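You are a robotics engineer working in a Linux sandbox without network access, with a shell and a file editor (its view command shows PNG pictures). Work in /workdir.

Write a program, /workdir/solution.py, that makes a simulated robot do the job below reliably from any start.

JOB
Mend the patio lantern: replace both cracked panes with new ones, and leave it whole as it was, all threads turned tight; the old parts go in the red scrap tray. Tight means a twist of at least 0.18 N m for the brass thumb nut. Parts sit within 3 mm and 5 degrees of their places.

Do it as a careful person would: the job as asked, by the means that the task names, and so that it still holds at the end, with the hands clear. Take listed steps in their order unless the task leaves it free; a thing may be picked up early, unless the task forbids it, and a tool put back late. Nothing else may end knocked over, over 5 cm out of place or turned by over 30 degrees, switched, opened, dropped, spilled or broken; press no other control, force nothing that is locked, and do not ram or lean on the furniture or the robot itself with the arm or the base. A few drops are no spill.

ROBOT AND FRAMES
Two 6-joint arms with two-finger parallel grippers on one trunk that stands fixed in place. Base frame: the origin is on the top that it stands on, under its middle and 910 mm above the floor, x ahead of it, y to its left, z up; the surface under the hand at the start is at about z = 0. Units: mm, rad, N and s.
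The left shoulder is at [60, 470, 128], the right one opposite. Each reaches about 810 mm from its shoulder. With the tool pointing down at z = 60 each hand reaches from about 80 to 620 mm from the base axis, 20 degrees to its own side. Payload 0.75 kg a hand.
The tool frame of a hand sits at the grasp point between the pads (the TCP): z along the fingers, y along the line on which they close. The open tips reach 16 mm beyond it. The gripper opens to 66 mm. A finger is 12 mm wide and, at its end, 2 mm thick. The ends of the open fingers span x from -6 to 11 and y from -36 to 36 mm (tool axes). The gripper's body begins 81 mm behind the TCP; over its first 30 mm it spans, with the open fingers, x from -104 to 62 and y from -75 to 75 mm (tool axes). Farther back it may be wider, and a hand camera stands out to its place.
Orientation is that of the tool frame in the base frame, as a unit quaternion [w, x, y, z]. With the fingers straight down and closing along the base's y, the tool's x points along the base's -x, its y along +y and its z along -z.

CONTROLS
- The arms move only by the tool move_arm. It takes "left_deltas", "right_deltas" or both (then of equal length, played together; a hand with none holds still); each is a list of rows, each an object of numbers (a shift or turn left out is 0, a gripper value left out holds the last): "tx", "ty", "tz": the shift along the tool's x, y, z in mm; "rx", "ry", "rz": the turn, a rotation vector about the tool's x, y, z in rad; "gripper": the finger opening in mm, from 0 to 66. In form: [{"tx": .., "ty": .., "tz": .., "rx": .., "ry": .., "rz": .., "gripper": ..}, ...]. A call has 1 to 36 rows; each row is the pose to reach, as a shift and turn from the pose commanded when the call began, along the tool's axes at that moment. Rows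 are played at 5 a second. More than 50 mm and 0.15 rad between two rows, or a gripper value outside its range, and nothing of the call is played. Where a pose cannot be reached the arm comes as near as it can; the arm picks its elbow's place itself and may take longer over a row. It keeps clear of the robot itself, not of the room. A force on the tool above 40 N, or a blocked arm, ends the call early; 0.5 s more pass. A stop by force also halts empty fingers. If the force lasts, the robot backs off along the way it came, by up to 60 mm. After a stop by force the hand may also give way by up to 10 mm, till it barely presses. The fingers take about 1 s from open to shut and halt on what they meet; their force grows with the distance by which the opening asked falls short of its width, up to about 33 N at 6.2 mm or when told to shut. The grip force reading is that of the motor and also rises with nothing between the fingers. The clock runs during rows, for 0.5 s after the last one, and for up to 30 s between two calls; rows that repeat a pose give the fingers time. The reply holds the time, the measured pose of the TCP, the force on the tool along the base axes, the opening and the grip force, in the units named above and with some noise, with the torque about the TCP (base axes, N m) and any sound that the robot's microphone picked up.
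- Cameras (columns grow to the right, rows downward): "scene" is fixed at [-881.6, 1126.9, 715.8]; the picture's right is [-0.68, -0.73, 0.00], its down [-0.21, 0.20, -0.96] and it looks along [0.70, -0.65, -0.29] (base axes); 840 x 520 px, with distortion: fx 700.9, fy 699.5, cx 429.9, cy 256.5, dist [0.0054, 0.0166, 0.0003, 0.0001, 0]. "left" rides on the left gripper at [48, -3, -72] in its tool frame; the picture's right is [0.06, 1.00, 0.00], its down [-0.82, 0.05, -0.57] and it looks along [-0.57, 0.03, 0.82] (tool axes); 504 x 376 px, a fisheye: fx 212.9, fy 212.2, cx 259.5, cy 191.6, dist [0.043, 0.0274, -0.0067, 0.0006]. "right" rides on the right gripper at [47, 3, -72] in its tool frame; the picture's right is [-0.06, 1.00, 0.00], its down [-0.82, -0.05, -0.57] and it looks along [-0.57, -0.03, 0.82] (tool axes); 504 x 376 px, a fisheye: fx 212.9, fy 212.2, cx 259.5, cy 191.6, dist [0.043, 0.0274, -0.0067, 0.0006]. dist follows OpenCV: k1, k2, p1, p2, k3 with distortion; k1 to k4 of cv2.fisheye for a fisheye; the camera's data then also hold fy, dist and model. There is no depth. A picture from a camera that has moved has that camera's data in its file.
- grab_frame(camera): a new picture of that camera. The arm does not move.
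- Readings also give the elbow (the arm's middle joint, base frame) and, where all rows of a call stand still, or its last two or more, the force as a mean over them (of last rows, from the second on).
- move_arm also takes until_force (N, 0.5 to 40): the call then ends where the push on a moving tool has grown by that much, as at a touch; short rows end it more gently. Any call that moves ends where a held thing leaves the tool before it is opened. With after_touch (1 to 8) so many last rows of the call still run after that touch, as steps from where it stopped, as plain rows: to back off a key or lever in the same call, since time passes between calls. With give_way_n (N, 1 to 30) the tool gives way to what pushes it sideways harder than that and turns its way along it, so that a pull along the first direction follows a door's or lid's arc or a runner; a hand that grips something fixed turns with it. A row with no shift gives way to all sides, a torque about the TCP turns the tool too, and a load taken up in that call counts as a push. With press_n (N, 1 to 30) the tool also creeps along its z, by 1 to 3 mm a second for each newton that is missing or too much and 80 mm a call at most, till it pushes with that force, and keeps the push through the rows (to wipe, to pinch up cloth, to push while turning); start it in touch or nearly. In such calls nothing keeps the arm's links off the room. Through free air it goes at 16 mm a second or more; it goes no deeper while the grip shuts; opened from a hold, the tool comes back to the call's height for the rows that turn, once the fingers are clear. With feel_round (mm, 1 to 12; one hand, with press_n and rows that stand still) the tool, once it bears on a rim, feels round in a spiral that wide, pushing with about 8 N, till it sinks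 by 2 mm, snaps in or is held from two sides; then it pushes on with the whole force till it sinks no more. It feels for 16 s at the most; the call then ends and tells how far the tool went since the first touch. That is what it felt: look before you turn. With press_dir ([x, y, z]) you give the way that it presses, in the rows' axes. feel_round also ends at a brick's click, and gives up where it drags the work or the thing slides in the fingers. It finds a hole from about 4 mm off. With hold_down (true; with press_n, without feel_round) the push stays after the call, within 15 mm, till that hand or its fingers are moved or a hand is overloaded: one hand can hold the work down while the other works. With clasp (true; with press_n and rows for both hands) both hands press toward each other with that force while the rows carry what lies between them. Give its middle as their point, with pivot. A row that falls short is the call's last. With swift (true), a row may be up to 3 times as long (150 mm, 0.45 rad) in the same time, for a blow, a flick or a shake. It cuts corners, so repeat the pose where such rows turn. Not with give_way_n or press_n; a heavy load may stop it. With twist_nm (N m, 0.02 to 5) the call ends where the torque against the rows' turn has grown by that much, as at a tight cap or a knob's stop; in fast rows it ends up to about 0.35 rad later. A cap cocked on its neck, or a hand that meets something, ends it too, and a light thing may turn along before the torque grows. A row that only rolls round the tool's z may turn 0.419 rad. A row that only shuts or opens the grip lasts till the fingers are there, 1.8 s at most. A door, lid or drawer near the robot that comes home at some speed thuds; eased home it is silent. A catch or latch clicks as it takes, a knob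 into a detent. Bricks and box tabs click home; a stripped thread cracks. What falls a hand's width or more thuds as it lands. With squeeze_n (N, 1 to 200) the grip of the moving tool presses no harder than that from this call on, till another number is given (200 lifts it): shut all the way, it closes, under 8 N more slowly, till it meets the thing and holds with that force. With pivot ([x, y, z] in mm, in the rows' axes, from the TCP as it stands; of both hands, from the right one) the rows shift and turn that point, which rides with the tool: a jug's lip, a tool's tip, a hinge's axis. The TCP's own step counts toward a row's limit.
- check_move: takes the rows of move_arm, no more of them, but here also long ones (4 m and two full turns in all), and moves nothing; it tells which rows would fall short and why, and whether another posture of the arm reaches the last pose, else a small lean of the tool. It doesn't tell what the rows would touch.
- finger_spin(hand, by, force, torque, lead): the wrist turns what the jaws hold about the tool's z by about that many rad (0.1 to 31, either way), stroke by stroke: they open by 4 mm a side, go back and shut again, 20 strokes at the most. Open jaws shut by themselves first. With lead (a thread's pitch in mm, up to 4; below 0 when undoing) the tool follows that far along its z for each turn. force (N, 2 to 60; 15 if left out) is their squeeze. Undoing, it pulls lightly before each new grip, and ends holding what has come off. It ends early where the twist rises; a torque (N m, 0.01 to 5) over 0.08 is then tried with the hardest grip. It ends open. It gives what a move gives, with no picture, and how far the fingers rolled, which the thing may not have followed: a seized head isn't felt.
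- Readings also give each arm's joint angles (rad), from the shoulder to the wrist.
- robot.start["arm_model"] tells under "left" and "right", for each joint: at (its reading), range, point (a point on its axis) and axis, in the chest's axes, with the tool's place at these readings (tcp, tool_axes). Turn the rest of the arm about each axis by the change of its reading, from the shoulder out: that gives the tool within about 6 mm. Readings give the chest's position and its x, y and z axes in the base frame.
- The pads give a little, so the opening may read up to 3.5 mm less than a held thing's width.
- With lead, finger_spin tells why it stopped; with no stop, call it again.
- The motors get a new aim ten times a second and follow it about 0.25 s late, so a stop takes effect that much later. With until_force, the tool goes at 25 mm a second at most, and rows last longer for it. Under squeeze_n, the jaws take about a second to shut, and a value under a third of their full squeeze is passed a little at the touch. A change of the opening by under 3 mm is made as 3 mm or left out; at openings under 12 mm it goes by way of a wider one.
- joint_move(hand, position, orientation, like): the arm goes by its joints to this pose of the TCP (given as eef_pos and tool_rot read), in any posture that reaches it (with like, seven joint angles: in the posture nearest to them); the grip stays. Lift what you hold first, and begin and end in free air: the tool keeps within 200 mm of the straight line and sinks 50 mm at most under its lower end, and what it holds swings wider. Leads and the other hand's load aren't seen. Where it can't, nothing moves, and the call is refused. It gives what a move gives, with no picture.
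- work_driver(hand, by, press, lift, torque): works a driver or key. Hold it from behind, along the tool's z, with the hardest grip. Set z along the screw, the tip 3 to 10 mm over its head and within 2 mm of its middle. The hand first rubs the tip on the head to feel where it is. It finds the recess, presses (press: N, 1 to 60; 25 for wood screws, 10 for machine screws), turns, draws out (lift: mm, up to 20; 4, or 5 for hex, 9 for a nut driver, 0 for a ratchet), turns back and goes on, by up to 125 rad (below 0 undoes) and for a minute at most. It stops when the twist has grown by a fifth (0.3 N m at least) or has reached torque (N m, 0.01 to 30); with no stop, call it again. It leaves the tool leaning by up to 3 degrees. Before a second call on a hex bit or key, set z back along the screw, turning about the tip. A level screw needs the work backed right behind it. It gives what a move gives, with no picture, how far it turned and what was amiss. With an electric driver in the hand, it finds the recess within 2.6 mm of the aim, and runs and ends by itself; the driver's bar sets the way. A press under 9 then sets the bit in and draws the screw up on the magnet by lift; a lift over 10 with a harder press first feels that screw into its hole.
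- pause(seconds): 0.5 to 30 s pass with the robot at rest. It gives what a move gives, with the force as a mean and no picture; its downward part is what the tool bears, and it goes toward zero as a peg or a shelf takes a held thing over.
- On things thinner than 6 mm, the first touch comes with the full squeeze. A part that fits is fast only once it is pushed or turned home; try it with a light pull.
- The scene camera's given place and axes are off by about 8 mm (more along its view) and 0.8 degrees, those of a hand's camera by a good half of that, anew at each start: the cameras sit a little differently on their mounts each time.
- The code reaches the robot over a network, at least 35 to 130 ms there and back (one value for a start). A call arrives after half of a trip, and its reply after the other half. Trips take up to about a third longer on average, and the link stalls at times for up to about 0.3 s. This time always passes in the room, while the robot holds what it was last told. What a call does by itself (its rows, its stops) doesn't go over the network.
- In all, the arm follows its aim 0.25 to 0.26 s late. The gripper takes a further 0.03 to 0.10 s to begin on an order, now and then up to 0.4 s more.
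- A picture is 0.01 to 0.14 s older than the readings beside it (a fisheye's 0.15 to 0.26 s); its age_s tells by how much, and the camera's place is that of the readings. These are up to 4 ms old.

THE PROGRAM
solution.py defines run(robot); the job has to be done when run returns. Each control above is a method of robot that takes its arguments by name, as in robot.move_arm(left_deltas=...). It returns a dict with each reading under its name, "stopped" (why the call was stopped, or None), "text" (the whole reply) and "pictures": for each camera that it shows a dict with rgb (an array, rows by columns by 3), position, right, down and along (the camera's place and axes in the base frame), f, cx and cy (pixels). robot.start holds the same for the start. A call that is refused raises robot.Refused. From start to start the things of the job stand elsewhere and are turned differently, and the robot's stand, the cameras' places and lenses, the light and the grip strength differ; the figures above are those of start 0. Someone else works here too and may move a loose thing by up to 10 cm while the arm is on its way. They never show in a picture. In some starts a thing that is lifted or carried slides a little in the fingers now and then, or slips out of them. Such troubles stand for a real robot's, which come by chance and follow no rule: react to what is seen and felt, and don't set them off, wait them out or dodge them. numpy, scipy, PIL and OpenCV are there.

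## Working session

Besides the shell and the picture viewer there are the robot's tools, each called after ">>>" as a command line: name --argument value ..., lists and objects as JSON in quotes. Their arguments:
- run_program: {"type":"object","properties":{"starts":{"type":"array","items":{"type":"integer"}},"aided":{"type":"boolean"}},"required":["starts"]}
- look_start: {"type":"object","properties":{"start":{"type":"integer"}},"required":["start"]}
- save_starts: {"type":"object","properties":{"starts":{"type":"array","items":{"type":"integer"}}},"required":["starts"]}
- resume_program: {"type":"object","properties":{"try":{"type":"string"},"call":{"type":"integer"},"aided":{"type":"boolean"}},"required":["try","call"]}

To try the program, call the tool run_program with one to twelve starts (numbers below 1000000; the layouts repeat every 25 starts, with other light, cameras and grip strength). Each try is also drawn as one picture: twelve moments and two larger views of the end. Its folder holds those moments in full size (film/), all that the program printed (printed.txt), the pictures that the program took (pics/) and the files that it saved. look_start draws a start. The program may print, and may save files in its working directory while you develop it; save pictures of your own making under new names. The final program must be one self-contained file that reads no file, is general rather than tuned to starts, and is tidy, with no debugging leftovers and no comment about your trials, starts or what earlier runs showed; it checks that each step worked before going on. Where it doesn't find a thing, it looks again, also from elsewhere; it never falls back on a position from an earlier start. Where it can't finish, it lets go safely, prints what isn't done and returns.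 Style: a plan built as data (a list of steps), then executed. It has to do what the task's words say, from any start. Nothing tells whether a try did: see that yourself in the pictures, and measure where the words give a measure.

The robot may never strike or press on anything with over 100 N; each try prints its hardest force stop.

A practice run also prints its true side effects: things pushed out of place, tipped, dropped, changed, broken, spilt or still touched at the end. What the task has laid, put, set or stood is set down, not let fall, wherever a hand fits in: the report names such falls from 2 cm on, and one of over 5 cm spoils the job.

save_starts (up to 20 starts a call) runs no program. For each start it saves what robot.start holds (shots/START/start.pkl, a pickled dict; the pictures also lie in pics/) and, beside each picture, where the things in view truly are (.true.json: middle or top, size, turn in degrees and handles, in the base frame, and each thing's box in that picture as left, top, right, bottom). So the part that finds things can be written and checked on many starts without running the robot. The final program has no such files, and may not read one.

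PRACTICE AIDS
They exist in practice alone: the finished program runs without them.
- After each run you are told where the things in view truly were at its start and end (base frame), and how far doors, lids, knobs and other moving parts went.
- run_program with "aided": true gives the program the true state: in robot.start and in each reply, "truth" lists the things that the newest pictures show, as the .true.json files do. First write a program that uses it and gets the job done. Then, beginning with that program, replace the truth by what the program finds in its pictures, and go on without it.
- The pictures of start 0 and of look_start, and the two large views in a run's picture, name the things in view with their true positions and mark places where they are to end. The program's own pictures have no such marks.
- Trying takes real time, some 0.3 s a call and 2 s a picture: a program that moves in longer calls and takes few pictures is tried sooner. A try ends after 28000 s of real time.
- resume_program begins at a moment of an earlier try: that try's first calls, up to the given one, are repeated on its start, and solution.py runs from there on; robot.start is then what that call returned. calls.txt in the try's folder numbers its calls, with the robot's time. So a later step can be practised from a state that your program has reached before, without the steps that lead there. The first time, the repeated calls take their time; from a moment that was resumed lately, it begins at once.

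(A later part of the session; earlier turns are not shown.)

>>> run_program --starts '[3]' --aided true

```text
start 3: the program ran to its end; ended at 220 s after 91 calls; force stops 0; side effects: none; picture: runs/022_start3/film.png
truly, at the start (base frame, mm): patio lantern middle [299.0, 124.0, 85.0], turned 56.0 degrees; lantern pane middle [204.0, -126.0, 65.0], turned 63.0 degrees; lantern pane middle [157.0, -102.0, 65.0], turned 63.0 degrees; lantern pane middle [257.0, 153.0, 85.0], turned 56.0 degrees; lantern pane middle [270.0, 83.0, 85.0], turned 146.0 degrees; lantern frame middle [299.0, 124.0, 148.0], turned 56.0 degrees; lantern roof middle [299.0, 124.0, 189.0], turned 56.0 degrees; brass thumb nut middle [312.0, 51.0, 165.0], turned 56.0 degrees; brass thumb nut middle [285.0, 197.0, 165.0], turned 56.0 degrees; cracked pane middle [340.0, 96.0, 85.0], turned 56.0 degrees; cracked pane middle [327.0, 166.0, 85.0], turned 146.0 degrees; scrap tray top [258.0, 392.0, 4.0], turned 54.0 degrees; red scrap tray middle [258.0, 392.0, 15.0], turned 54.0 degrees
truly, at the end (base frame, mm): patio lantern middle [299.0, 124.0, 85.0], turned 56.0 degrees; lantern pane middle [204.0, -126.0, 65.0], turned 63.0 degrees; lantern pane middle [157.0, -102.0, 65.0], turned 63.0 degrees; lantern pane middle [257.0, 153.0, 85.0], turned 56.0 degrees; lantern pane middle [270.0, 83.0, 85.0], turned 146.0 degrees; lantern frame middle [299.0, 124.0, 148.0], turned 56.0 degrees; lantern roof middle [299.0, 124.0, 189.0], turned 56.0 degrees; brass thumb nut middle [312.0, 51.0, 165.0], turned 56.0 degrees; brass thumb nut middle [285.0, 197.0, 165.0], turned 56.0 degrees; cracked pane middle [340.0, 96.0, 85.0], turned 56.0 degrees; cracked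 pane middle [327.0, 166.0, 85.0], turned 146.0 degrees; scrap tray top [258.0, 392.0, 4.0], turned 54.0 degrees; pane block middle [181.0, -114.0, 17.0], turned 63.0 degrees; red scrap tray middle [258.0, 392.0, 15.0], turned 54.0 degrees
```

```bash
cd /workdir && cat runs/022_start3/out.txt | cut -c1-200
```

```text
[32 t49] fit_mount left [ 7.67  4.42 -6.84  0.39  0.41  0.33] 
[32 t49] fit_mount right [-2.69  1.49 -0.87 -0.36  0.05  0.02] 
[32 t49] recognise left lantern (283.8,137.1,-3.6 yaw 59.4 tilt 3.0) q 0.99 n 150 
[32 t49] recognise right lantern (278.1,135.4,2.5 yaw 58.8 tilt 0.8) q 0.91 n 84 
[32 t49] recognise left block (183.8,-114.1,0.7 yaw 63.9 tilt 1.1) q 1.00 n 50 
[32 t49] recognise right block (183.8,-116.4,0.5 yaw 64.3 tilt 0.8) q 0.98 n 59 
[32 t49] recognise left tray (250.8,395.6,-4.1 yaw 55.5 tilt 0.7) q 0.91 n 116 
[32 t49] recognise right tray NONE 
[32 t49] recognise right tray NONE 
[32 t49] recognise right tray NONE 
[32 t49] recognise right tray NONE 
[32 t49] recognise right tray NONE 
[35 t59] recognise left lantern (288.1,122.4,2.5 yaw 54.9 tilt 2.7) q 0.89 n 220 
[42 t78] recognise left lantern (305.3,127.6,1.6 yaw 56.0 tilt 0.1) q 0.87 n 185 
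[49 t97] recognise left lantern (303.5,127.5,-0.1 yaw 55.4 tilt 0.4) q 0.88 n 220 
[56 t116] recognise left lantern (304.1,128.0,0.6 yaw 55.8 tilt 0.2) q 0.85 n 185 
[62 t133] recognise left lantern (303.7,126.4,0.6 yaw 55.6 tilt 0.6) q 0.84 n 152 
[67 t144] recognise left lantern (304.3,126.1,0.5 yaw 55.6 tilt 0.4) q 0.89 n 202 
[67 t144] fit_mount left [ 7.61  4.45 -6.88  0.41  0.45  0.32] 
[71 t158] recognise right lantern (310.8,123.8,-5.7 yaw 55.3 tilt 0.8) q 0.95 n 195 
[74 t167] recognise right lantern (301.4,123.6,0.6 yaw 54.6 tilt 0.7) q 0.92 n 154 
[79 t185] recognise right lantern (298.8,125.0,-0.8 yaw 55.1 tilt 0.3) q 0.94 n 229 
[85 t204] recognise right lantern (298.8,123.8,-0.9 yaw 55.2 tilt 0.3) q 1.00 n 253 
[88 t211] recognise right lantern (300.5,124.9,0.8 yaw 55.1 tilt 0.5) q 0.88 n 154 
[91 t220] recognise right lantern (300.3,123.1,-0.9 yaw 55.0 tilt 0.3) q 0.95 n 207 
[91 t220] fit_mount right [-2.72  1.47 -0.88 -0.39  0.07  0.01] 
misfit [1.12 1.73 1.42 1.14 3.12 1.82 1.03 2.29 1.37 2.04 2.24 1.47 1.9  1.62 1.61 2.05 1.37]
left [-1.68  0.31 -0.07  2.9  -1.77  3.62]
right [-0.13  0.03 -0.21 -0.49  0.57  3.34]
lantern (299.7,123.7,0.0 yaw 55.0 tilt 0.0)
block (180.5,-112.9,0.0 yaw 62.3 tilt 0.0)
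tray (264.0,395.3,0.0 yaw 53.4 tilt 0.0)
```

```bash
cd /workdir && ls && wc -l src/* dev/*.py && cat src/a_geometry.py src/b_vision.py
```

```text
dev
pics
runs
shots
solution.py
src
start0
  148 src/a_geometry.py
  287 src/b_vision.py
   84 src/c_models.py
  196 src/d_arm.py
  116 src/e_world.py
  178 src/f_finding.py
    8 dev/base0.py
   31 dev/exp1.py
   18 dev/exp10.py
   34 dev/exp11.py
   19 dev/exp12.py
   43 dev/exp13.py
   20 dev/exp14.py
   12 dev/exp15.py
    7 dev/exp16.py
   18 dev/exp2.py
   18 dev/exp3.py
   14 dev/exp4.py
   41 dev/exp5.py
   16 dev/exp6.py
   10 dev/exp7.py
   38 dev/exp8.py
   18 dev/exp9.py
   60 dev/exp_common.py
   10 dev/layouts.py
    4 dev/lib.py
   12 dev/mont.py
   12 dev/t1.py
    5 dev/t10.py
    6 dev/t11.py
   36 dev/t12.py
   10 dev/t13.py
    9 dev/t14.py
   18 dev/t2.py
   18 dev/t3.py
   13 dev/t4.py
   61 dev/t5.py
    5 dev/t6.py
   25 dev/t7.py
    9 dev/t8.py
    7 dev/t9.py
   16 dev/tru.py
   51 dev/vis.py
   46 dev/wrap.py
 1807 total
"""Mend the patio lantern: open it, swap the two cracked panes, close it and tighten its nuts."""
from collections import namedtuple
from itertools import product

import cv2
import numpy as np
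from scipy import ndimage
from scipy.spatial.transform import Rotation

# ---------------------------------------------------------------- geometry

X, Y, Z = np.eye(3)
DEG = np.pi / 180


def unit(v):
    v = np.asarray(v, float)
    return v / np.maximum(np.linalg.norm(v, axis=-1, keepdims=True), 1e-12)


def wrap(angle, period=2 * np.pi):
    return (angle + period / 2) % period - period / 2


def pose(at=(0, 0, 0), turn=(0, 0, 0)):
    """A 4 x 4 pose from a position and a rotation vector or matrix."""
    turn = np.asarray(turn, float)
    T = np.eye(4)
    T[:3, :3] = turn if turn.ndim == 2 else cv2.Rodrigues(turn)[0]
    T[:3, 3] = at
    return T


def shift(x=0.0, y=0.0, z=0.0):
    return pose((x, y, z))


def about(axis, angle):
    return pose(turn=np.asarray(axis) * angle)


def around(point, axis, angle):
    """A turn about an axis through a point."""
    return pose(point) @ about(axis, angle) @ pose(-np.asarray(point))


def inv(T):
    return pose(-T[:3, :3].T @ T[:3, 3], T[:3, :3].T)


def carry(T, points):
    return np.asarray(points, float) @ T[:3, :3].T + T[:3, 3]


def rotvec(T):
    return Rotation.from_matrix(T[:3, :3]).as_rotvec()


def twist(T):
    return np.r_[T[:3, 3], rotvec(T)]


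def untwist(v):
    return pose(v[:3], v[3:])


def yaw_of(T):
    return np.arctan2(T[1, 0] - T[0, 1], T[0, 0] + T[1, 1])


def tilt_of(T):
    return np.arccos(np.clip(T[2, 2], -1, 1))


def flat(x, y, z, yaw):
    return pose((x, y, z), Z * yaw)


def levelled(T, focus):
    """The upright pose that keeps one point of a body where it is."""
    turn = about(Z, yaw_of(T))
    return pose(carry(T, focus) - carry(turn, focus)) @ turn


def apart(A, B, point=(0, 0, 0)):
    return np.linalg.norm(carry(A, point) - carry(B, point))


DOWN = about(Y, np.pi)

# -------------------------------------------------------------- kinematics

SIDE = {"left": -1, "right": 1}
UPPER_ARM, ELBOW_OFFSET, FOREARM, HAND = 305.9, 0.196, 300.0, 200.0


def shoulder(side):
    return np.array([60.0, -470.0 * SIDE[side], 128.0])


def links(side, q):
    """The frames after each joint; the last one is the tool."""
    frames = [pose(shoulder(side), Z * q[0])]
    frames.append(frames[-1] @ about(Y, q[1]))
    elbow = UPPER_ARM * np.array([np.sin(ELBOW_OFFSET), 0, np.cos(ELBOW_OFFSET)])
    frames.append(frames[-1] @ pose(elbow, Y * q[2]))
    frames.append(frames[-1] @ about(Z, q[3]))
    frames.append(frames[-1] @ pose(Z * FOREARM, Y * q[4]))
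    frames.append(frames[-1] @ pose(Z * HAND, Z * q[5]))
    return frames


def forward(side, q):
    return links(side, q)[-1]


def screws(side, q, point):
    """For each joint, how a point of the hand shifts and turns with it."""
    frames = np.array(links(side, q))
    axes = frames[np.arange(6), :3, [2, 1, 1, 2, 1, 2]]
    return np.c_[np.cross(axes, point - frames[:, :3, 3]), axes]


def backward(side, T):
    """Joint angles for a tool pose (elbow up, wrist bent down), or None out of reach."""
    wrist = T[:3, 3] - HAND * T[:3, 2] - shoulder(side)
    span = np.linalg.norm(wrist)
    bend = (span ** 2 - UPPER_ARM ** 2 - FOREARM ** 2) / (2 * UPPER_ARM * FOREARM)
    if abs(bend) >= 1:
        return None
    bend = np.arccos(bend)
    waist = np.arctan2(wrist[1], wrist[0])
    upper = (np.arctan2(np.hypot(*wrist[:2]), wrist[2])
             - np.arctan2(FOREARM * np.sin(bend), UPPER_ARM + FOREARM * np.cos(bend)))
    R = (about(Z, waist) @ about(Y, upper + bend))[:3, :3].T @ T[:3, :3]
    return np.array([waist, upper - ELBOW_OFFSET, bend + ELBOW_OFFSET, np.arctan2(R[1, 2], R[0, 2]),
                     np.arccos(np.clip(R[2, 2], -1, 1)), np.arctan2(R[2, 1], -R[2, 0])])


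def read_joints(side, reply):
    q = np.delete(np.array(reply[side + "_joint angles"], float), 2)
    return q * [SIDE[side], 1, 1, SIDE[side], 1, SIDE[side]]


def read_pose(side, reply):
    w, x, y, z = reply[side + "_tool_rot"]
    return pose(reply[side + "_eef_pos"], Rotation.from_quat([x, y, z, w]).as_matrix())


# ------------------------------------------------------------------ pictures

class View:
    """One picture with its lens model, white-balanced on the table top."""

    def __init__(self, picture):
        rgb = picture["rgb"].astype(np.float32)
        total = rgb.sum(axis=2)
        grey = (np.ptp(rgb, axis=2) < 0.12 * total) & (total > np.percentile(total, 60))
        white = np.median(rgb[grey], axis=0) if grey.sum() > 500 else np.full(3, 180.0)
        self.rgb = rgb / white.astype(np.float32)
        self.size = np.array(rgb.shape[1::-1])
        self.focal = np.array([picture["f"], picture.get("fy", picture["f"])])
        self.centre = np.array([picture["cx"], picture["cy"]])
        self.dist = np.array(picture["dist"], float)
        self.fisheye = picture["model"] == "fisheye"
        axes = np.c_[picture["right"], picture["down"], picture["along"]]
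        self.pose = pose(picture["position"], Rotation.from_matrix(axes).as_matrix())

    def _radius(self, angle):
        k = self.dist
        if self.fisheye:
            s = angle ** 2
            return angle * (1 + s * (k[0] + s * (k[1] + s * (k[2] + s * k[3]))))
        t = np.tan(np.minimum(angle, 1.2))
        return t * (1 + t ** 2 * (k[0] + t ** 2 * k[1]))

    def project(self, points):
        across = np.maximum(np.hypot(points[..., 0], points[..., 1]), 1e-9)
        scale = self._radius(np.arctan2(across, points[..., 2])) / across
        return self.centre + self.focal * points[..., :2] * scale[..., None]

    def rays(self, pixels):
        offset = (np.asarray(pixels, float) - self.centre) / self.focal
        angles = np.linspace(0, 1.6 if self.fisheye else 1.2, 1500)
        angle = np.interp(np.linalg.norm(offset, axis=-1), self._radius(angles), angles)[..., None]
        return np.concatenate([unit(offset) * np.sin(angle), np.cos(angle)], axis=-1)

    def inside(self, pixels, margin=2):
        ok = np.all((pixels >= margin) & (pixels <= self.size - 1 - margin), axis=-1)
        if self.fisheye:
            ok &= np.linalg.norm(pixels - self.centre, axis=-1) < 250 - margin
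        return ok

    def colours(self, pixels):
        where = [pixels[..., 1], pixels[..., 0]]
        return np.stack([ndimage.map_coordinates(self.rgb[..., c], where, order=1, mode="nearest")
                         for c in range(3)], axis=-1)


def ramp(value, low, high):
    return np.clip((value - low) / (high - low), 0, 1)


def likeness(material, rgb):
    """How much a white-balanced colour looks like a material, from 0 to 1."""
    total = rgb.sum(axis=-1) + 0.08
    r, g, b = np.moveaxis(rgb, -1, 0) / total
    if material == "blue":
        return ramp(b - r, 0.04, 0.26)
    if material == "glass":
        return ramp(b - r, 0.01, 0.09)
    if material == "brass":
        return ramp(np.minimum(r, 1.2 * g) - b, 0.08, 0.30)
    if material == "copper":
        return ramp(r - b, 0.08, 0.30) * ramp(g - b, -0.02, 0.04)
    if material == "wood":
        return ramp(r - b, 0.10, 0.26) * ramp(g - b, 0.03, 0.09)
    if material == "wax":
        return ramp(r - b, -0.12, 0.02)
    if material == "red":
        return ramp(r - g, 0.15, 0.45) * ramp(g - b, 0.10, 0.05)
    return ramp(total, 1.2, 0.7) * ramp(np.ptp(rgb, axis=-1), 0.20, 0.10)


# -------------------------------------------------------------- solid models

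class Box:
    def __init__(self, material, low, high, bevel=0.0, traced=True):
        self.material, self.bevel, self.traced = material, bevel, traced
        self.low, self.high = np.array(low, float), np.array(high, float)

    def hit(self, eye, rays):
        rays = np.where(np.abs(rays) < 1e-9, 1e-9, rays)
        a, b = (self.low - eye) / rays, (self.high - eye) / rays
        near, far = np.minimum(a, b).max(axis=-1), np.maximum(a, b).min(axis=-1)
        return np.where((near < far) & (near > 0), near, np.inf)

    def outline(self, eye, step):
        """Points on the silhouette, their tangents and a direction that leads outward."""
        ends = (self.low + self.bevel, self.high - self.bevel)
        for along in range(3):
            i, j = (along + 1) % 3, (along + 2) % 3
            for si in (0, 1):
                for sj in (0, 1):
                    corner, out = np.zeros(3), np.zeros(3)
                    corner[i], corner[j] = ends[si][i], ends[sj][j]
                    out[i], out[j] = 2 * si - 1, 2 * sj - 1
                    facing = (eye - corner) * out
                    if facing[i] * facing[j] > 0:
                        continue
                    first, last = ends[0][along], ends[1][along]
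                    count = int((last - first) / step)
                    points = np.tile(corner, (count, 1))
                    points[:, along] = first + (np.arange(count) + 0.5) * (last - first) / max(count, 1)
                    yield points, np.eye(3)[along], out, self.bevel


class Drum:
    def __init__(self, material, at, radius, bottom, top, traced=True):
        self.material, self.radius, self.traced = material, radius, traced
        self.centre, self.bottom, self.top = at * (1.0, 1.0, 0.0), at[2] + bottom, at[2] + top

    def hit(self, eye, rays):
        eye = eye - self.centre
        a = np.maximum((rays[..., :2] ** 2).sum(axis=-1), 1e-12)
        b = rays[..., :2] @ eye[:2]
        room = b ** 2 - a * (eye[:2] @ eye[:2] - self.radius ** 2)
        root = np.sqrt(np.maximum(room, 0))
        rise = np.where(np.abs(rays[..., 2]) < 1e-9, 1e-9, rays[..., 2])
        c, d = (self.bottom - eye[2]) / rise, (self.top - eye[2]) / rise
        near = np.maximum((-b - root) / a, np.minimum(c, d))
        far = np.minimum((-b + root) / a, np.maximum(c, d))
        return np.where((room > 0) & (near < far) & (near > 0), near, np.inf)

    def outline(self, eye, step):
        angles = np.linspace(0, 2 * np.pi, max(int(2 * np.pi * self.radius / step), 12), endpoint=False)
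        out = np.c_[np.cos(angles), np.sin(angles), np.zeros(len(angles))]
        rim = self.centre + self.radius * out
        for height, up in ((self.top, 1), (self.bottom, -1)):
            keep = np.sum((eye - rim) * out, axis=1) * (eye[2] - height) * up < 0
            yield rim[keep] + Z * height, np.cross(Z, out[keep]), out[keep] + Z * up, 0.0
        if np.hypot(*(eye - self.centre)[:2]) > 1.5 * self.radius:
            heights = np.arange(self.bottom + step / 2, self.top, step)
            for sign in (-1, 1):
                yield self.centre + np.outer(heights, Z), Z, sign * np.cross(Z, eye - self.centre), self.radius


def cast(bodies, rays):
    """Distance to, and material of, the first solid along camera rays; bodies are (pose in camera, solids)."""
    depth = np.full(rays.shape[:-1], np.inf)
    material = np.full(rays.shape[:-1], "", dtype="U6")
    for T, solids in bodies:
        eye, local = inv(T)[:3, 3], rays @ T[:3, :3]
        for solid in solids:
            distance = solid.hit(eye, local)
            nearer = distance < depth
            depth[nearer], material[nearer] = distance[nearer], solid.material
    return depth, material


class Edges:
    """Points of a model's edges, with the pixels where they are expected or were found."""

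    def __init__(self, view, T, points, tangents, outward, materials):
        self.view, self.points, self.materials = view, points, np.asarray(materials)
        self.pixels = view.project(carry(T, points))
        across = unit(view.project(carry(T, points + 0.2 * tangents)) - self.pixels)[:, ::-1] * [1, -1]
        away = view.project(carry(T, points + 0.2 * outward)) - self.pixels
        self.normals = across * np.sign(np.sum(across * away, axis=1))[:, None]
        self.keep(view.inside(self.pixels, 4) & (carry(T, points)[:, 2] > 0))

    def keep(self, chosen):
        for name in ("points", "materials", "pixels", "normals"):
            setattr(self, name, getattr(self, name)[chosen])
        return self

    def measure(self, reach):
        """Find each edge in the picture within reach pixels; keeps those that were found."""
        steps = np.arange(-reach - 3, reach + 3.1, 0.5)
        where = self.pixels[:, None] + steps[:, None] * self.normals[:, None]
        profile = self.view.colours(where)
        like = np.zeros(profile.shape[:2])
        for material in set(self.materials):
            mine = self.materials == material
            like[mine] = likeness(material, profile[mine])
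        blocked = ~self.view.inside(where) | ((likeness("black", profile) > 0.5) & (self.materials != "black")[:, None])
        drop = like[:, 3:-9] - like[:, 9:-3]
        drop[blocked[:, :-12] | blocked[:, 12:] | blocked[:, 9:-3] | blocked[:, 3:-9]] = 0
        best = np.argmax(drop * np.exp(-0.5 * (steps[6:-6] / (reach + 1)) ** 2), axis=1)
        rows = np.arange(len(best))
        offset = steps[6:-6][best] if len(best) else np.zeros(0)
        for _ in range(2):
            near = offset[:, None] + np.arange(-2, 2.1, 0.5)
            strip = self.view.colours(self.pixels[:, None] + near[..., None] * self.normals[:, None])
            contrast = strip[:, 0] - strip[:, -1]
            share = np.sum((strip - strip[:, -1:]) * contrast[:, None], axis=2)
            share /= np.sum(contrast ** 2, axis=1)[:, None] + 1e-6
            offset = offset + np.clip(0.5 * (share.sum(axis=1) - 0.5) - 2, -1.5, 1.5)
        self.wanted = self.materials[~blocked[:, len(steps) // 2 - 6:len(steps) // 2 + 7].any(axis=1)]
        self.pixels = self.pixels + offset[:, None] * self.normals
        return self.keep(drop[rows, best] > 0.35)

    def misfit(self, T):
        return np.sum((self.view.project(carry(T, self.points)) - self.pixels) * self.normals, axis=1)


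def outline(view, T, solids, others=(), spacing=3.0):
    """The visible edges of a body where it stands out against another material."""
    eye = inv(T)[:3, 3]
    points, tangents, outward, materials = [], [], [], []
    for solid in (s for s in solids if s.traced):
        middle = (solid.low + solid.high) / 2 if isinstance(solid, Box) else solid.centre + Z * solid.top
        step = spacing * np.linalg.norm(middle - eye) / view.focal[0]
        for p, tangent, out, radius in solid.outline(eye, step):
            tangent = np.broadcast_to(tangent, p.shape)
            normal = unit(np.cross(tangent, p - eye))
            normal *= np.sign(np.sum(normal * out, axis=-1))[:, None]
            points.append(p + radius * normal)
            tangents.append(tangent)
            outward.append(normal)
            materials += [solid.material] * len(p)
    edges = Edges(view, T, *(np.concatenate(a) for a in (points, tangents, outward)), materials)
    probes = edges.pixels[:, None] + np.array([-1.2, 1.5, 3.0])[:, None] * edges.normals[:, None]
    depth, found = cast([(T, solids), *others], view.rays(probes))
    distance = np.linalg.norm(carry(T, edges.points), axis=1)
    return edges.keep((found[:, 0] == edges.materials) & np.all(found[:, 1:] != edges.materials[:, None], axis=1)
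                      & (depth.min(axis=1) > distance - 12) & (depth[:, 1] > distance - 5))


def robust_solve(misfit, x, spread, scale, noise, rounds=4):
    """Gauss-Newton with Cauchy weights; x is held near zero with the given spread."""
    for _ in range(rounds):
        error = misfit(x)
        steps = 1e-3 * spread
        J = np.stack([(misfit(x + h * e) - error) / h for h, e in zip(steps, np.eye(len(x)))], axis=1)
        weight = 1 / (1 + (error / scale) ** 2) / noise ** 2
        information = J.T @ (weight[:, None] * J) + np.diag(spread ** -2.0)
        x = x - np.linalg.solve(information, J.T @ (weight * error) + x / spread ** 2)
    return x, information


Fit = namedtuple("Fit", "pose covariance quality count")


def fit(view, T, solids, spread, focus, others=(), reaches=(12, 6, 3, 2)):
    """Refine a body's pose in the camera frame by its edges; spread is the doubt about T at the focus."""
    def place(x):
        return T @ pose(focus) @ untwist(x) @ pose(-np.asarray(focus))

    x, spread = np.zeros(6), np.array(spread, float)
    for reach in reaches:
        edges = outline(view, place(x), solids, others).measure(reach)
        if len(edges.points) < 12:
            return Fit(T, np.diag(spread ** 2), 0.0, 0)
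        x, information = robust_solve(lambda x: edges.misfit(place(x)), x, spread,
                                      max(reach / 5, 0.4), max(reach / 2, 1.0), 3)
    good = edges.materials[np.abs(edges.misfit(place(x))) < 1.0]
    kinds, wanted = np.unique(edges.wanted, return_counts=True)
    shares = [min(np.sum(good == kind) / count, 1) for kind, count in zip(kinds, wanted)]
    quality = np.average(shares, weights=np.sqrt(wanted)) if len(kinds) and np.all(np.abs(x) < 4 * spread) else 0.0
    return Fit(place(x), np.linalg.inv(information), quality, len(good))


def search(view, seeds, solids, period, window):
    """Likely poses of an upright body near some seed poses, best first, by the contrast along its outline."""
    maps = {kind: cv2.GaussianBlur(likeness(kind, view.rgb), (0, 0), 1.5)
            for kind in {solid.material for solid in solids if solid.traced}}
    dark = cv2.dilate((likeness("black", view.rgb) > 0.5).astype(np.uint8), np.ones((5, 5), np.uint8))
    moves = np.array([(x, y, 0) for x, y in product(np.linspace(-window, window, 15), repeat=2)])
    scored = []
    for seed, yaw in product(seeds, np.arange(0, period, 12 * DEG) if period else [0.0]):
        T = seed @ about(Z, yaw)
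        edges = outline(view, inv(view.pose) @ T, solids, spacing=5)
        pixels = view.project(carry(inv(view.pose), carry(T, edges.points) + moves[:, None]))
        probes = pixels + np.array([-3.5, 3.5])[:, None, None, None] * edges.normals
        column, row = np.moveaxis(np.clip(np.rint(probes), 0, view.size - 1).astype(int), -1, 0)
        seen = view.inside(probes).all(axis=0) & ~dark[row, column].any(axis=0)
        contrast = np.zeros(seen.shape)
        for kind, like in maps.items():
            inner, outer = like[row, column]
            contrast += (inner - outer) * seen * (edges.materials == kind)
        score = contrast.sum(axis=1) / (seen.sum(axis=1) + 12)
        scored.append((score.max(), pose(moves[score.argmax()]) @ T))
    return [T for score, T in sorted(scored, key=lambda entry: -entry[0]) if score > 0.15]


def blobs(view, material, height):
    """Where patches of a material lie, if they are at this height: position and width in mm."""
    mask = cv2.morphologyEx((likeness(material, view.rgb) > 0.5).astype(np.uint8), cv2.MORPH_OPEN, np.ones((3, 3)))
    _, _, stats, centres = cv2.connectedComponentsWithStats(mask)
    for area, centre in sorted(zip(stats[1:, 4], centres[1:]), key=lambda entry: -entry[0]):
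        ray = view.pose[:3, :3] @ view.rays(centre)
        if ray[2] < -0.25:
            distance = (height - view.pose[2, 3]) / ray[2]
            yield view.pose[:3, 3] + distance * ray, np.sqrt(area) * distance / view.focal[0]
```

```bash
cd /workdir && cat src/c_models.py src/d_arm.py
```

```text
# -------------------------------------------------------------------- models

STUD, STUD_TIP, POST_TOP = 52.5, 170.0, 143.0
PANE_HALF, PANE_HEIGHT, PANE_FLOOR = 46.5, 113.0, 28.0
SLOT_FLOOR, TRAY_FLOOR, NUT_TOP = 8.0, 4.0, 17.0
CORNERS = np.array([(1, 1), (-1, 1), (-1, -1), (1, -1)])

# Where each part belongs in the lantern; a pane's frame is at the middle of its lower edge, with x along it.
SEATS = {"frame": shift(z=143), "roof": shift(z=153),
         "first nut": shift(STUD, STUD, 157), "second nut": shift(-STUD, -STUD, 157)}
WINDOWS = [about(Z, k * np.pi / 2) @ shift(0, -50, PANE_FLOOR) for k in range(4)]
SLOTS = [shift(0, y, SLOT_FLOOR) for y in (-25, 25)]


def body_solids(at):
    solids = [Box("blue", at + (-70, -70, 0), at + (70, 70, 28), 2), Drum("wax", at, 21.05, 28, 73)]
    for x, y in CORNERS:
        post = at + (50 * x, 50 * y, 0)
        solids += [Box("blue", post + (-7, -7, 28), post + (7, 7, POST_TOP), traced=False),
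                   Drum("brass", at + (STUD * x, STUD * y, 0), 2.92, POST_TOP, 168.7 if x == y else 149)]
    return solids


def frame_solids(at):
    bars = [((-64, -64), (64, -42)), ((-64, 42), (64, 64)), ((-64, -42), (-42, 42)), ((42, -42), (64, 42))]
    return [Box("copper", at + (*low, 0), at + (*high, 10)) for low, high in bars]


def roof_solids(at):
    return [Box("blue", at + (-74, -74, 0), at + (74, 74, 4)), Drum("blue", at, 17, 4, 57, traced=False)]


def nut_solids(at):
    return [Drum("brass", at, 13, NUT_TOP - 0.1, NUT_TOP), Drum("knurl", at, 12.9, 5, NUT_TOP - 0.1, traced=False)]


def tray_solids(at):
    return [Box("red", at + (-120, -85, 0), at + (120, 85, 30))]


def block_solids(at):
    return [Box("wood", at + (-60, -55, 0), at + (60, 55, 34))]


# colour and height are those of the patch that gives a thing away; period is the turn that leaves it the same.
Kind = namedtuple("Kind", "solids colour height width period hull")
NUT = Kind(nut_solids, "brass", 12, 26, 0, [(13, 13, 0, 17)])
KINDS = {"lantern": Kind(body_solids, "blue", 110, 150, np.pi, [(70, 70, 0, 28), (57, 57, 28, 170)]),
         "frame": Kind(frame_solids, "copper", 8, 100, np.pi / 2, [(64, 64, 0, 10)]),
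         "roof": Kind(roof_solids, "blue", 10, 148, np.pi / 2, [(74, 74, 0, 4), (42, 42, 4, 20), (17, 17, 20, 72)]),
         "first nut": NUT, "second nut": NUT,
         "tray": Kind(tray_solids, "red", 18, 200, np.pi, [(120, 85, 0, 30)]),
         "block": Kind(block_solids, "wood", 25, 115, np.pi, [(60, 55, 0, 34), (47, 31, 34, 121)])}

MOUNT = {"left": pose((47.5, -2.97, -71.55), (-0.4908, -0.4614, 1.4590)),
         "right": pose((47.4, 2.97, -71.40), (-0.4687, -0.4980, 1.5733))}
FINGER_LINES = [((8.68, 2.85, 12.29), (16.47, 19.69, -26.26), (1, 1, 0.3), 14),
                ((6.51, 0.02, 14.45), (0.0, -0.06, 14.21), (0, -1, 1), 5),
                ((-2.64, 0.29, 10.99), (-19.16, 4.92, -34.98), (-1, -1, 0), 16)]


def finger_edges(view, T, opening):
    parts = []
    for first, last, out, count in FINGER_LINES:
        for mirror in np.array([[1, -1, 1], [1, 1, 1]]):
            points = (np.linspace(first, last, count) + Y * opening / 2) * mirror
            parts.append((points, np.tile(unit(points[-1] - points[0]), (count, 1)),
                          np.tile(unit(out) * mirror, (count, 1))))
    points, tangents, outward = (np.concatenate(a) for a in zip(*parts))
    return Edges(view, T, points, tangents, outward, ["black"] * len(points))


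def fit_mount(side, views):
    """The camera's pose in the tool frame, from pictures of the fingers at several openings."""
    def tool_in_camera(x):
        return inv(MOUNT[side] @ untwist(x))

    x = np.zeros(6)
    for reach in (30, 20, 12, 6, 3, 2):
        found = [finger_edges(view, tool_in_camera(x), view.opening).measure(reach) for view in views]
        x, _ = robust_solve(lambda x: np.concatenate([edges.misfit(tool_in_camera(x)) for edges in found]), x,
                            np.array([5, 5, 5, 0.006, 0.006, 0.006]), max(reach / 5, 0.3), max(reach / 5, 0.6))
    return inv(tool_in_camera(x))

# --------------------------------------------------------------- arm control

STIFFNESS = np.array([130.0, 400.0, 250.0, 65.0, 90.0, 8.0])
JOINT_LOW = np.array([-1.10, -1.2, 0.42, -2.0, 0.30, -2.90])
JOINT_HIGH = np.array([1.315, 1.15, 2.70, 2.0, 2.16, 2.90])
ROW_KEYS = ("tx", "ty", "tz", "rx", "ry", "rz")


class Trouble(Exception):
    """A step did not work out."""


def droop(q):
    """How far the soft joints sag under gravity, and the dead band that friction gives them."""
    upper, fore = np.sin(q[1] + ELBOW_OFFSET), np.sin(q[1] + q[2])
    sag = np.array([0, 0.0175 * upper + 0.014 * fore, 0.0066 * fore, 0, 0, 0])
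    return sag, np.array([0.0021, 0.0084 * upper + 0.0156 * fore, 0.0087, 0.0032, 0.0047, 0.0024])


class Arm:
    """One arm. Poses are true ones: the readings corrected by the calibrated joint offsets."""

    def __init__(self, robot, side):
        self.robot, self.side, self.reply = robot, side, robot.start
        self.offsets, self.mount, self.bias = np.zeros(6), MOUNT[side], np.zeros(6)
        self.load = None
        self.guess_command()

    def call(self, control, **arguments):
        self.reply = getattr(self.robot, control)(**arguments)
        return self.reply

    def reading(self, name):
        return np.array(self.reply[f"{self.side}_{name}"], float)

    @property
    def joints(self):
        coarse = read_joints(self.side, self.reply)
        fine = backward(self.side, read_pose(self.side, self.reply))
        if fine is None or np.abs(wrap(fine - coarse)).max() > 0.012:
            return coarse
        return coarse + wrap(fine - coarse)

    @property
    def tool(self):
        return forward(self.side, self.joints + self.offsets)

    @property
    def opening(self):
        return float(self.reading("opening"))

    def solve(self, T, margin=0.0):
        """The joint readings at a tool pose, or None where the arm can't take it."""
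        q = backward(self.side, T)
        if q is None:
            return None
        q = q - self.offsets
        mirrored = q * [SIDE[self.side], 1, 1, 1, 1, 1]
        room = margin * np.array([1, 2, 5, 2, 1, 2])
        return q if np.all((mirrored > JOINT_LOW + room) & (mirrored < JOINT_HIGH - room)) else None

    def need(self, T):
        q = self.solve(T)
        if q is None:
            raise Trouble(f"the {self.side} arm can't reach {np.round(T[:3, 3])}")
        return q

    def raised(self, T, rise):
        """A pose above T, leaning toward the shoulder about its lowest point as far as the reach needs."""
        foot = carry(T, Z * (self.load.hang if self.load else 0.0))
        axis = unit(np.cross(Z, shoulder(self.side) - foot))
        poses = (shift(z=rise) @ around(foot, axis, lean) @ T for lean in np.arange(0, 0.9, 0.03))
        return next((P for P in poses if self.reaches(P)), None)

    def reaches(self, T):
        q = self.solve(T)
        return q is not None and q[2] > JOINT_LOW[2] + 0.08

    def guess_command(self):
        """Rows count from the commanded pose; after a stop it is only known roughly."""
        self.command = forward(self.side, self.joints - droop(self.joints)[0] - self.bias)
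        self.anchored = False

    def anchor(self):
        """Command the present pose in absolute terms, so that the commanded pose is known again."""
        self.bias = np.zeros(6)
        T = forward(self.side, self.joints - droop(self.joints)[0])
        x, y, z, w = map(float, Rotation.from_matrix(T[:3, :3]).as_quat())
        self.call("joint_move", hand=self.side, position=T[:3, 3].tolist(), orientation=[w, x, y, z],
                  like=self.reading("joint angles").tolist())
        self.command, self.anchored = T, True

    def play(self, commands, gripper=None, **options):
        """Send joint-space commands as rows; False if the arm was stopped or fell short."""
        poses, last = [], self.command
        for T in (forward(self.side, q) for q in commands):
            step = twist(inv(last) @ T)
            count = int(max(np.linalg.norm(step[:3]) / 48, np.linalg.norm(step[3:]) / 0.145)) + 1
            poses += [last @ untwist(step * (i + 1) / count) for i in range(count)]
            last = T
        while poses:
            rows = []
            for T in poses[:36]:
                step = twist(inv(self.command) @ T)
                if rows and np.linalg.norm(step[3:]) > 2.8:
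                    break
                rows.append(dict(zip(ROW_KEYS, map(float, step))))
                if gripper is not None:
                    rows[-1]["gripper"] = float(gripper)
            reply = self.call("move_arm", **{self.side + "_deltas": rows}, **options)
            self.command, poses = poses[len(rows) - 1], poses[len(rows):]
            if reply["stopped"] or "out of reach" in reply["text"]:
                self.guess_command()
                return False
        return True

    def follow(self, path, gripper=None, push=(0, 0, 0), lead=1.0, relax=True, start=None, **options):
        """Go through joint readings, leading each joint by its sag, its friction and the wanted push."""
        path = np.array(path)
        moves = np.diff(np.vstack([self.joints if start is None else start, path]), axis=0)
        ways = np.clip(moves * len(path) / (0.15 * np.abs(moves).sum(axis=0) + 0.0015), -1, 1)
        commands, weight = [], self.load.weight if self.load else 0.0
        for q, way, force in zip(path, ways, np.broadcast_to(push, (len(path), 3))):
            sag, friction = droop(q)
            levers = screws(self.side, q, forward(self.side, q)[:3, 3])[:, :3] / 1000
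            rest = q - sag - self.bias + levers @ (force + Z * weight) / STIFFNESS
            commands.append(rest + lead * friction * way)
        if relax:
            commands += [commands[-1], commands[-1], rest]
        return self.play(commands, gripper, **options)

    def swing(self, last, gripper=None):
        """A free move to these joint readings."""
        if not self.anchored:
            self.anchor()
        first = self.joints
        points = [forward(self.side, q)[:3, 3] for q in np.linspace(first, last, 6)]
        way, turn = np.linalg.norm(np.diff(points, axis=0), axis=1).sum(), np.abs(last - first)
        count = int(max(way / 34, (turn[0] + turn[5]) / 0.13, turn.max() / 0.10)) + 2
        share = np.arange(1, count + 1) / count
        share = 0.5 * share + 0.25 * (1 - np.cos(np.pi * share))
        if not self.follow(first + share[:, None] * (last - first), gripper):
            raise Trouble(f"the {self.side} arm was stopped on its way")

    def straight(self, first, last, step):
        turn, way = rotvec(last @ inv(first)), last[:3, 3] - first[:3, 3]
        count = int(max(np.linalg.norm(way), 250 * np.linalg.norm(turn)) / step) + 1
        return [self.need(pose(first[:3, 3] + way * s, (pose(turn=turn * s) @ first)[:3, :3]))
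                for s in np.arange(1, count + 1) / count]

    def line(self, T, step=12.0, **options):
        """A straight move of the tool; step is the way in mm per row."""
        return self.follow(self.straight(self.tool, T, step), **options)

    def settle(self, T, tolerance=0.8, point=(0, 0, 0), tries=8):
        """Correct in free air until a point of the tool is at its place; returns the miss."""
        goal = self.need(T)
        for attempt in range(tries + 1):
            miss = np.linalg.norm((carry(self.tool, point) - carry(T, point)) * [1, 1, 0.5])
            if attempt == tries or (miss < tolerance and np.linalg.norm(rotvec(inv(T) @ self.tool)) < 0.012):
                return miss
            error = self.joints - goal
            self.bias = self.bias + np.sign(error) * np.maximum(np.abs(error) - 0.002, 0) * (0.5 if attempt else 0.3)
            self.follow([goal])

    def jiggle(self, point, moves):
        """Shift a point of the tool by (x, y, yaw) moves with waist and wrist alone, so that the push stays."""
        base = backward(self.side, self.command)
        used = [0, 4, 5]
        gain = screws(self.side, self.joints + self.offsets, carry(self.tool, point))[used][:, [0, 1, 5]]
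        turns = np.zeros((len(moves), 6))
        turns[:, used] = np.asarray(moves) @ np.linalg.inv(gain)
        ways = np.clip(np.diff(turns, axis=0, prepend=0 * turns[:1]) / 0.0003, -1, 1)
        return self.play([*(base + turns + droop(base)[1] * ways), base + turns[-1]])

    def roll(self, angle, step=0.4, **options):
        """Turn the tool about its own axis."""
        count = int(abs(angle) / step) + 1
        rows = [{"rz": float(angle * min(i + 1, count) / count)} for i in range(count + 1)]
        self.call("move_arm", **{self.side + "_deltas": rows}, **options)
        self.command = self.command @ about(Z, angle)
        if self.reply["stopped"]:
            self.guess_command()
        return not self.reply["stopped"]

    def grip(self, opening, squeeze=200):
        row = {"gripper": float(opening)}
        self.call("move_arm", **{self.side + "_deltas": [row, row]}, squeeze_n=squeeze)
        return self.opening

    def look(self):
        self.call("pause", seconds=0.5)
        view = View(self.robot.grab_frame(camera=self.side)["pictures"][self.side])
        view.arm, view.joints, view.opening, view.pose = self, self.joints, self.opening, self.tool @ self.mount
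        return view
```

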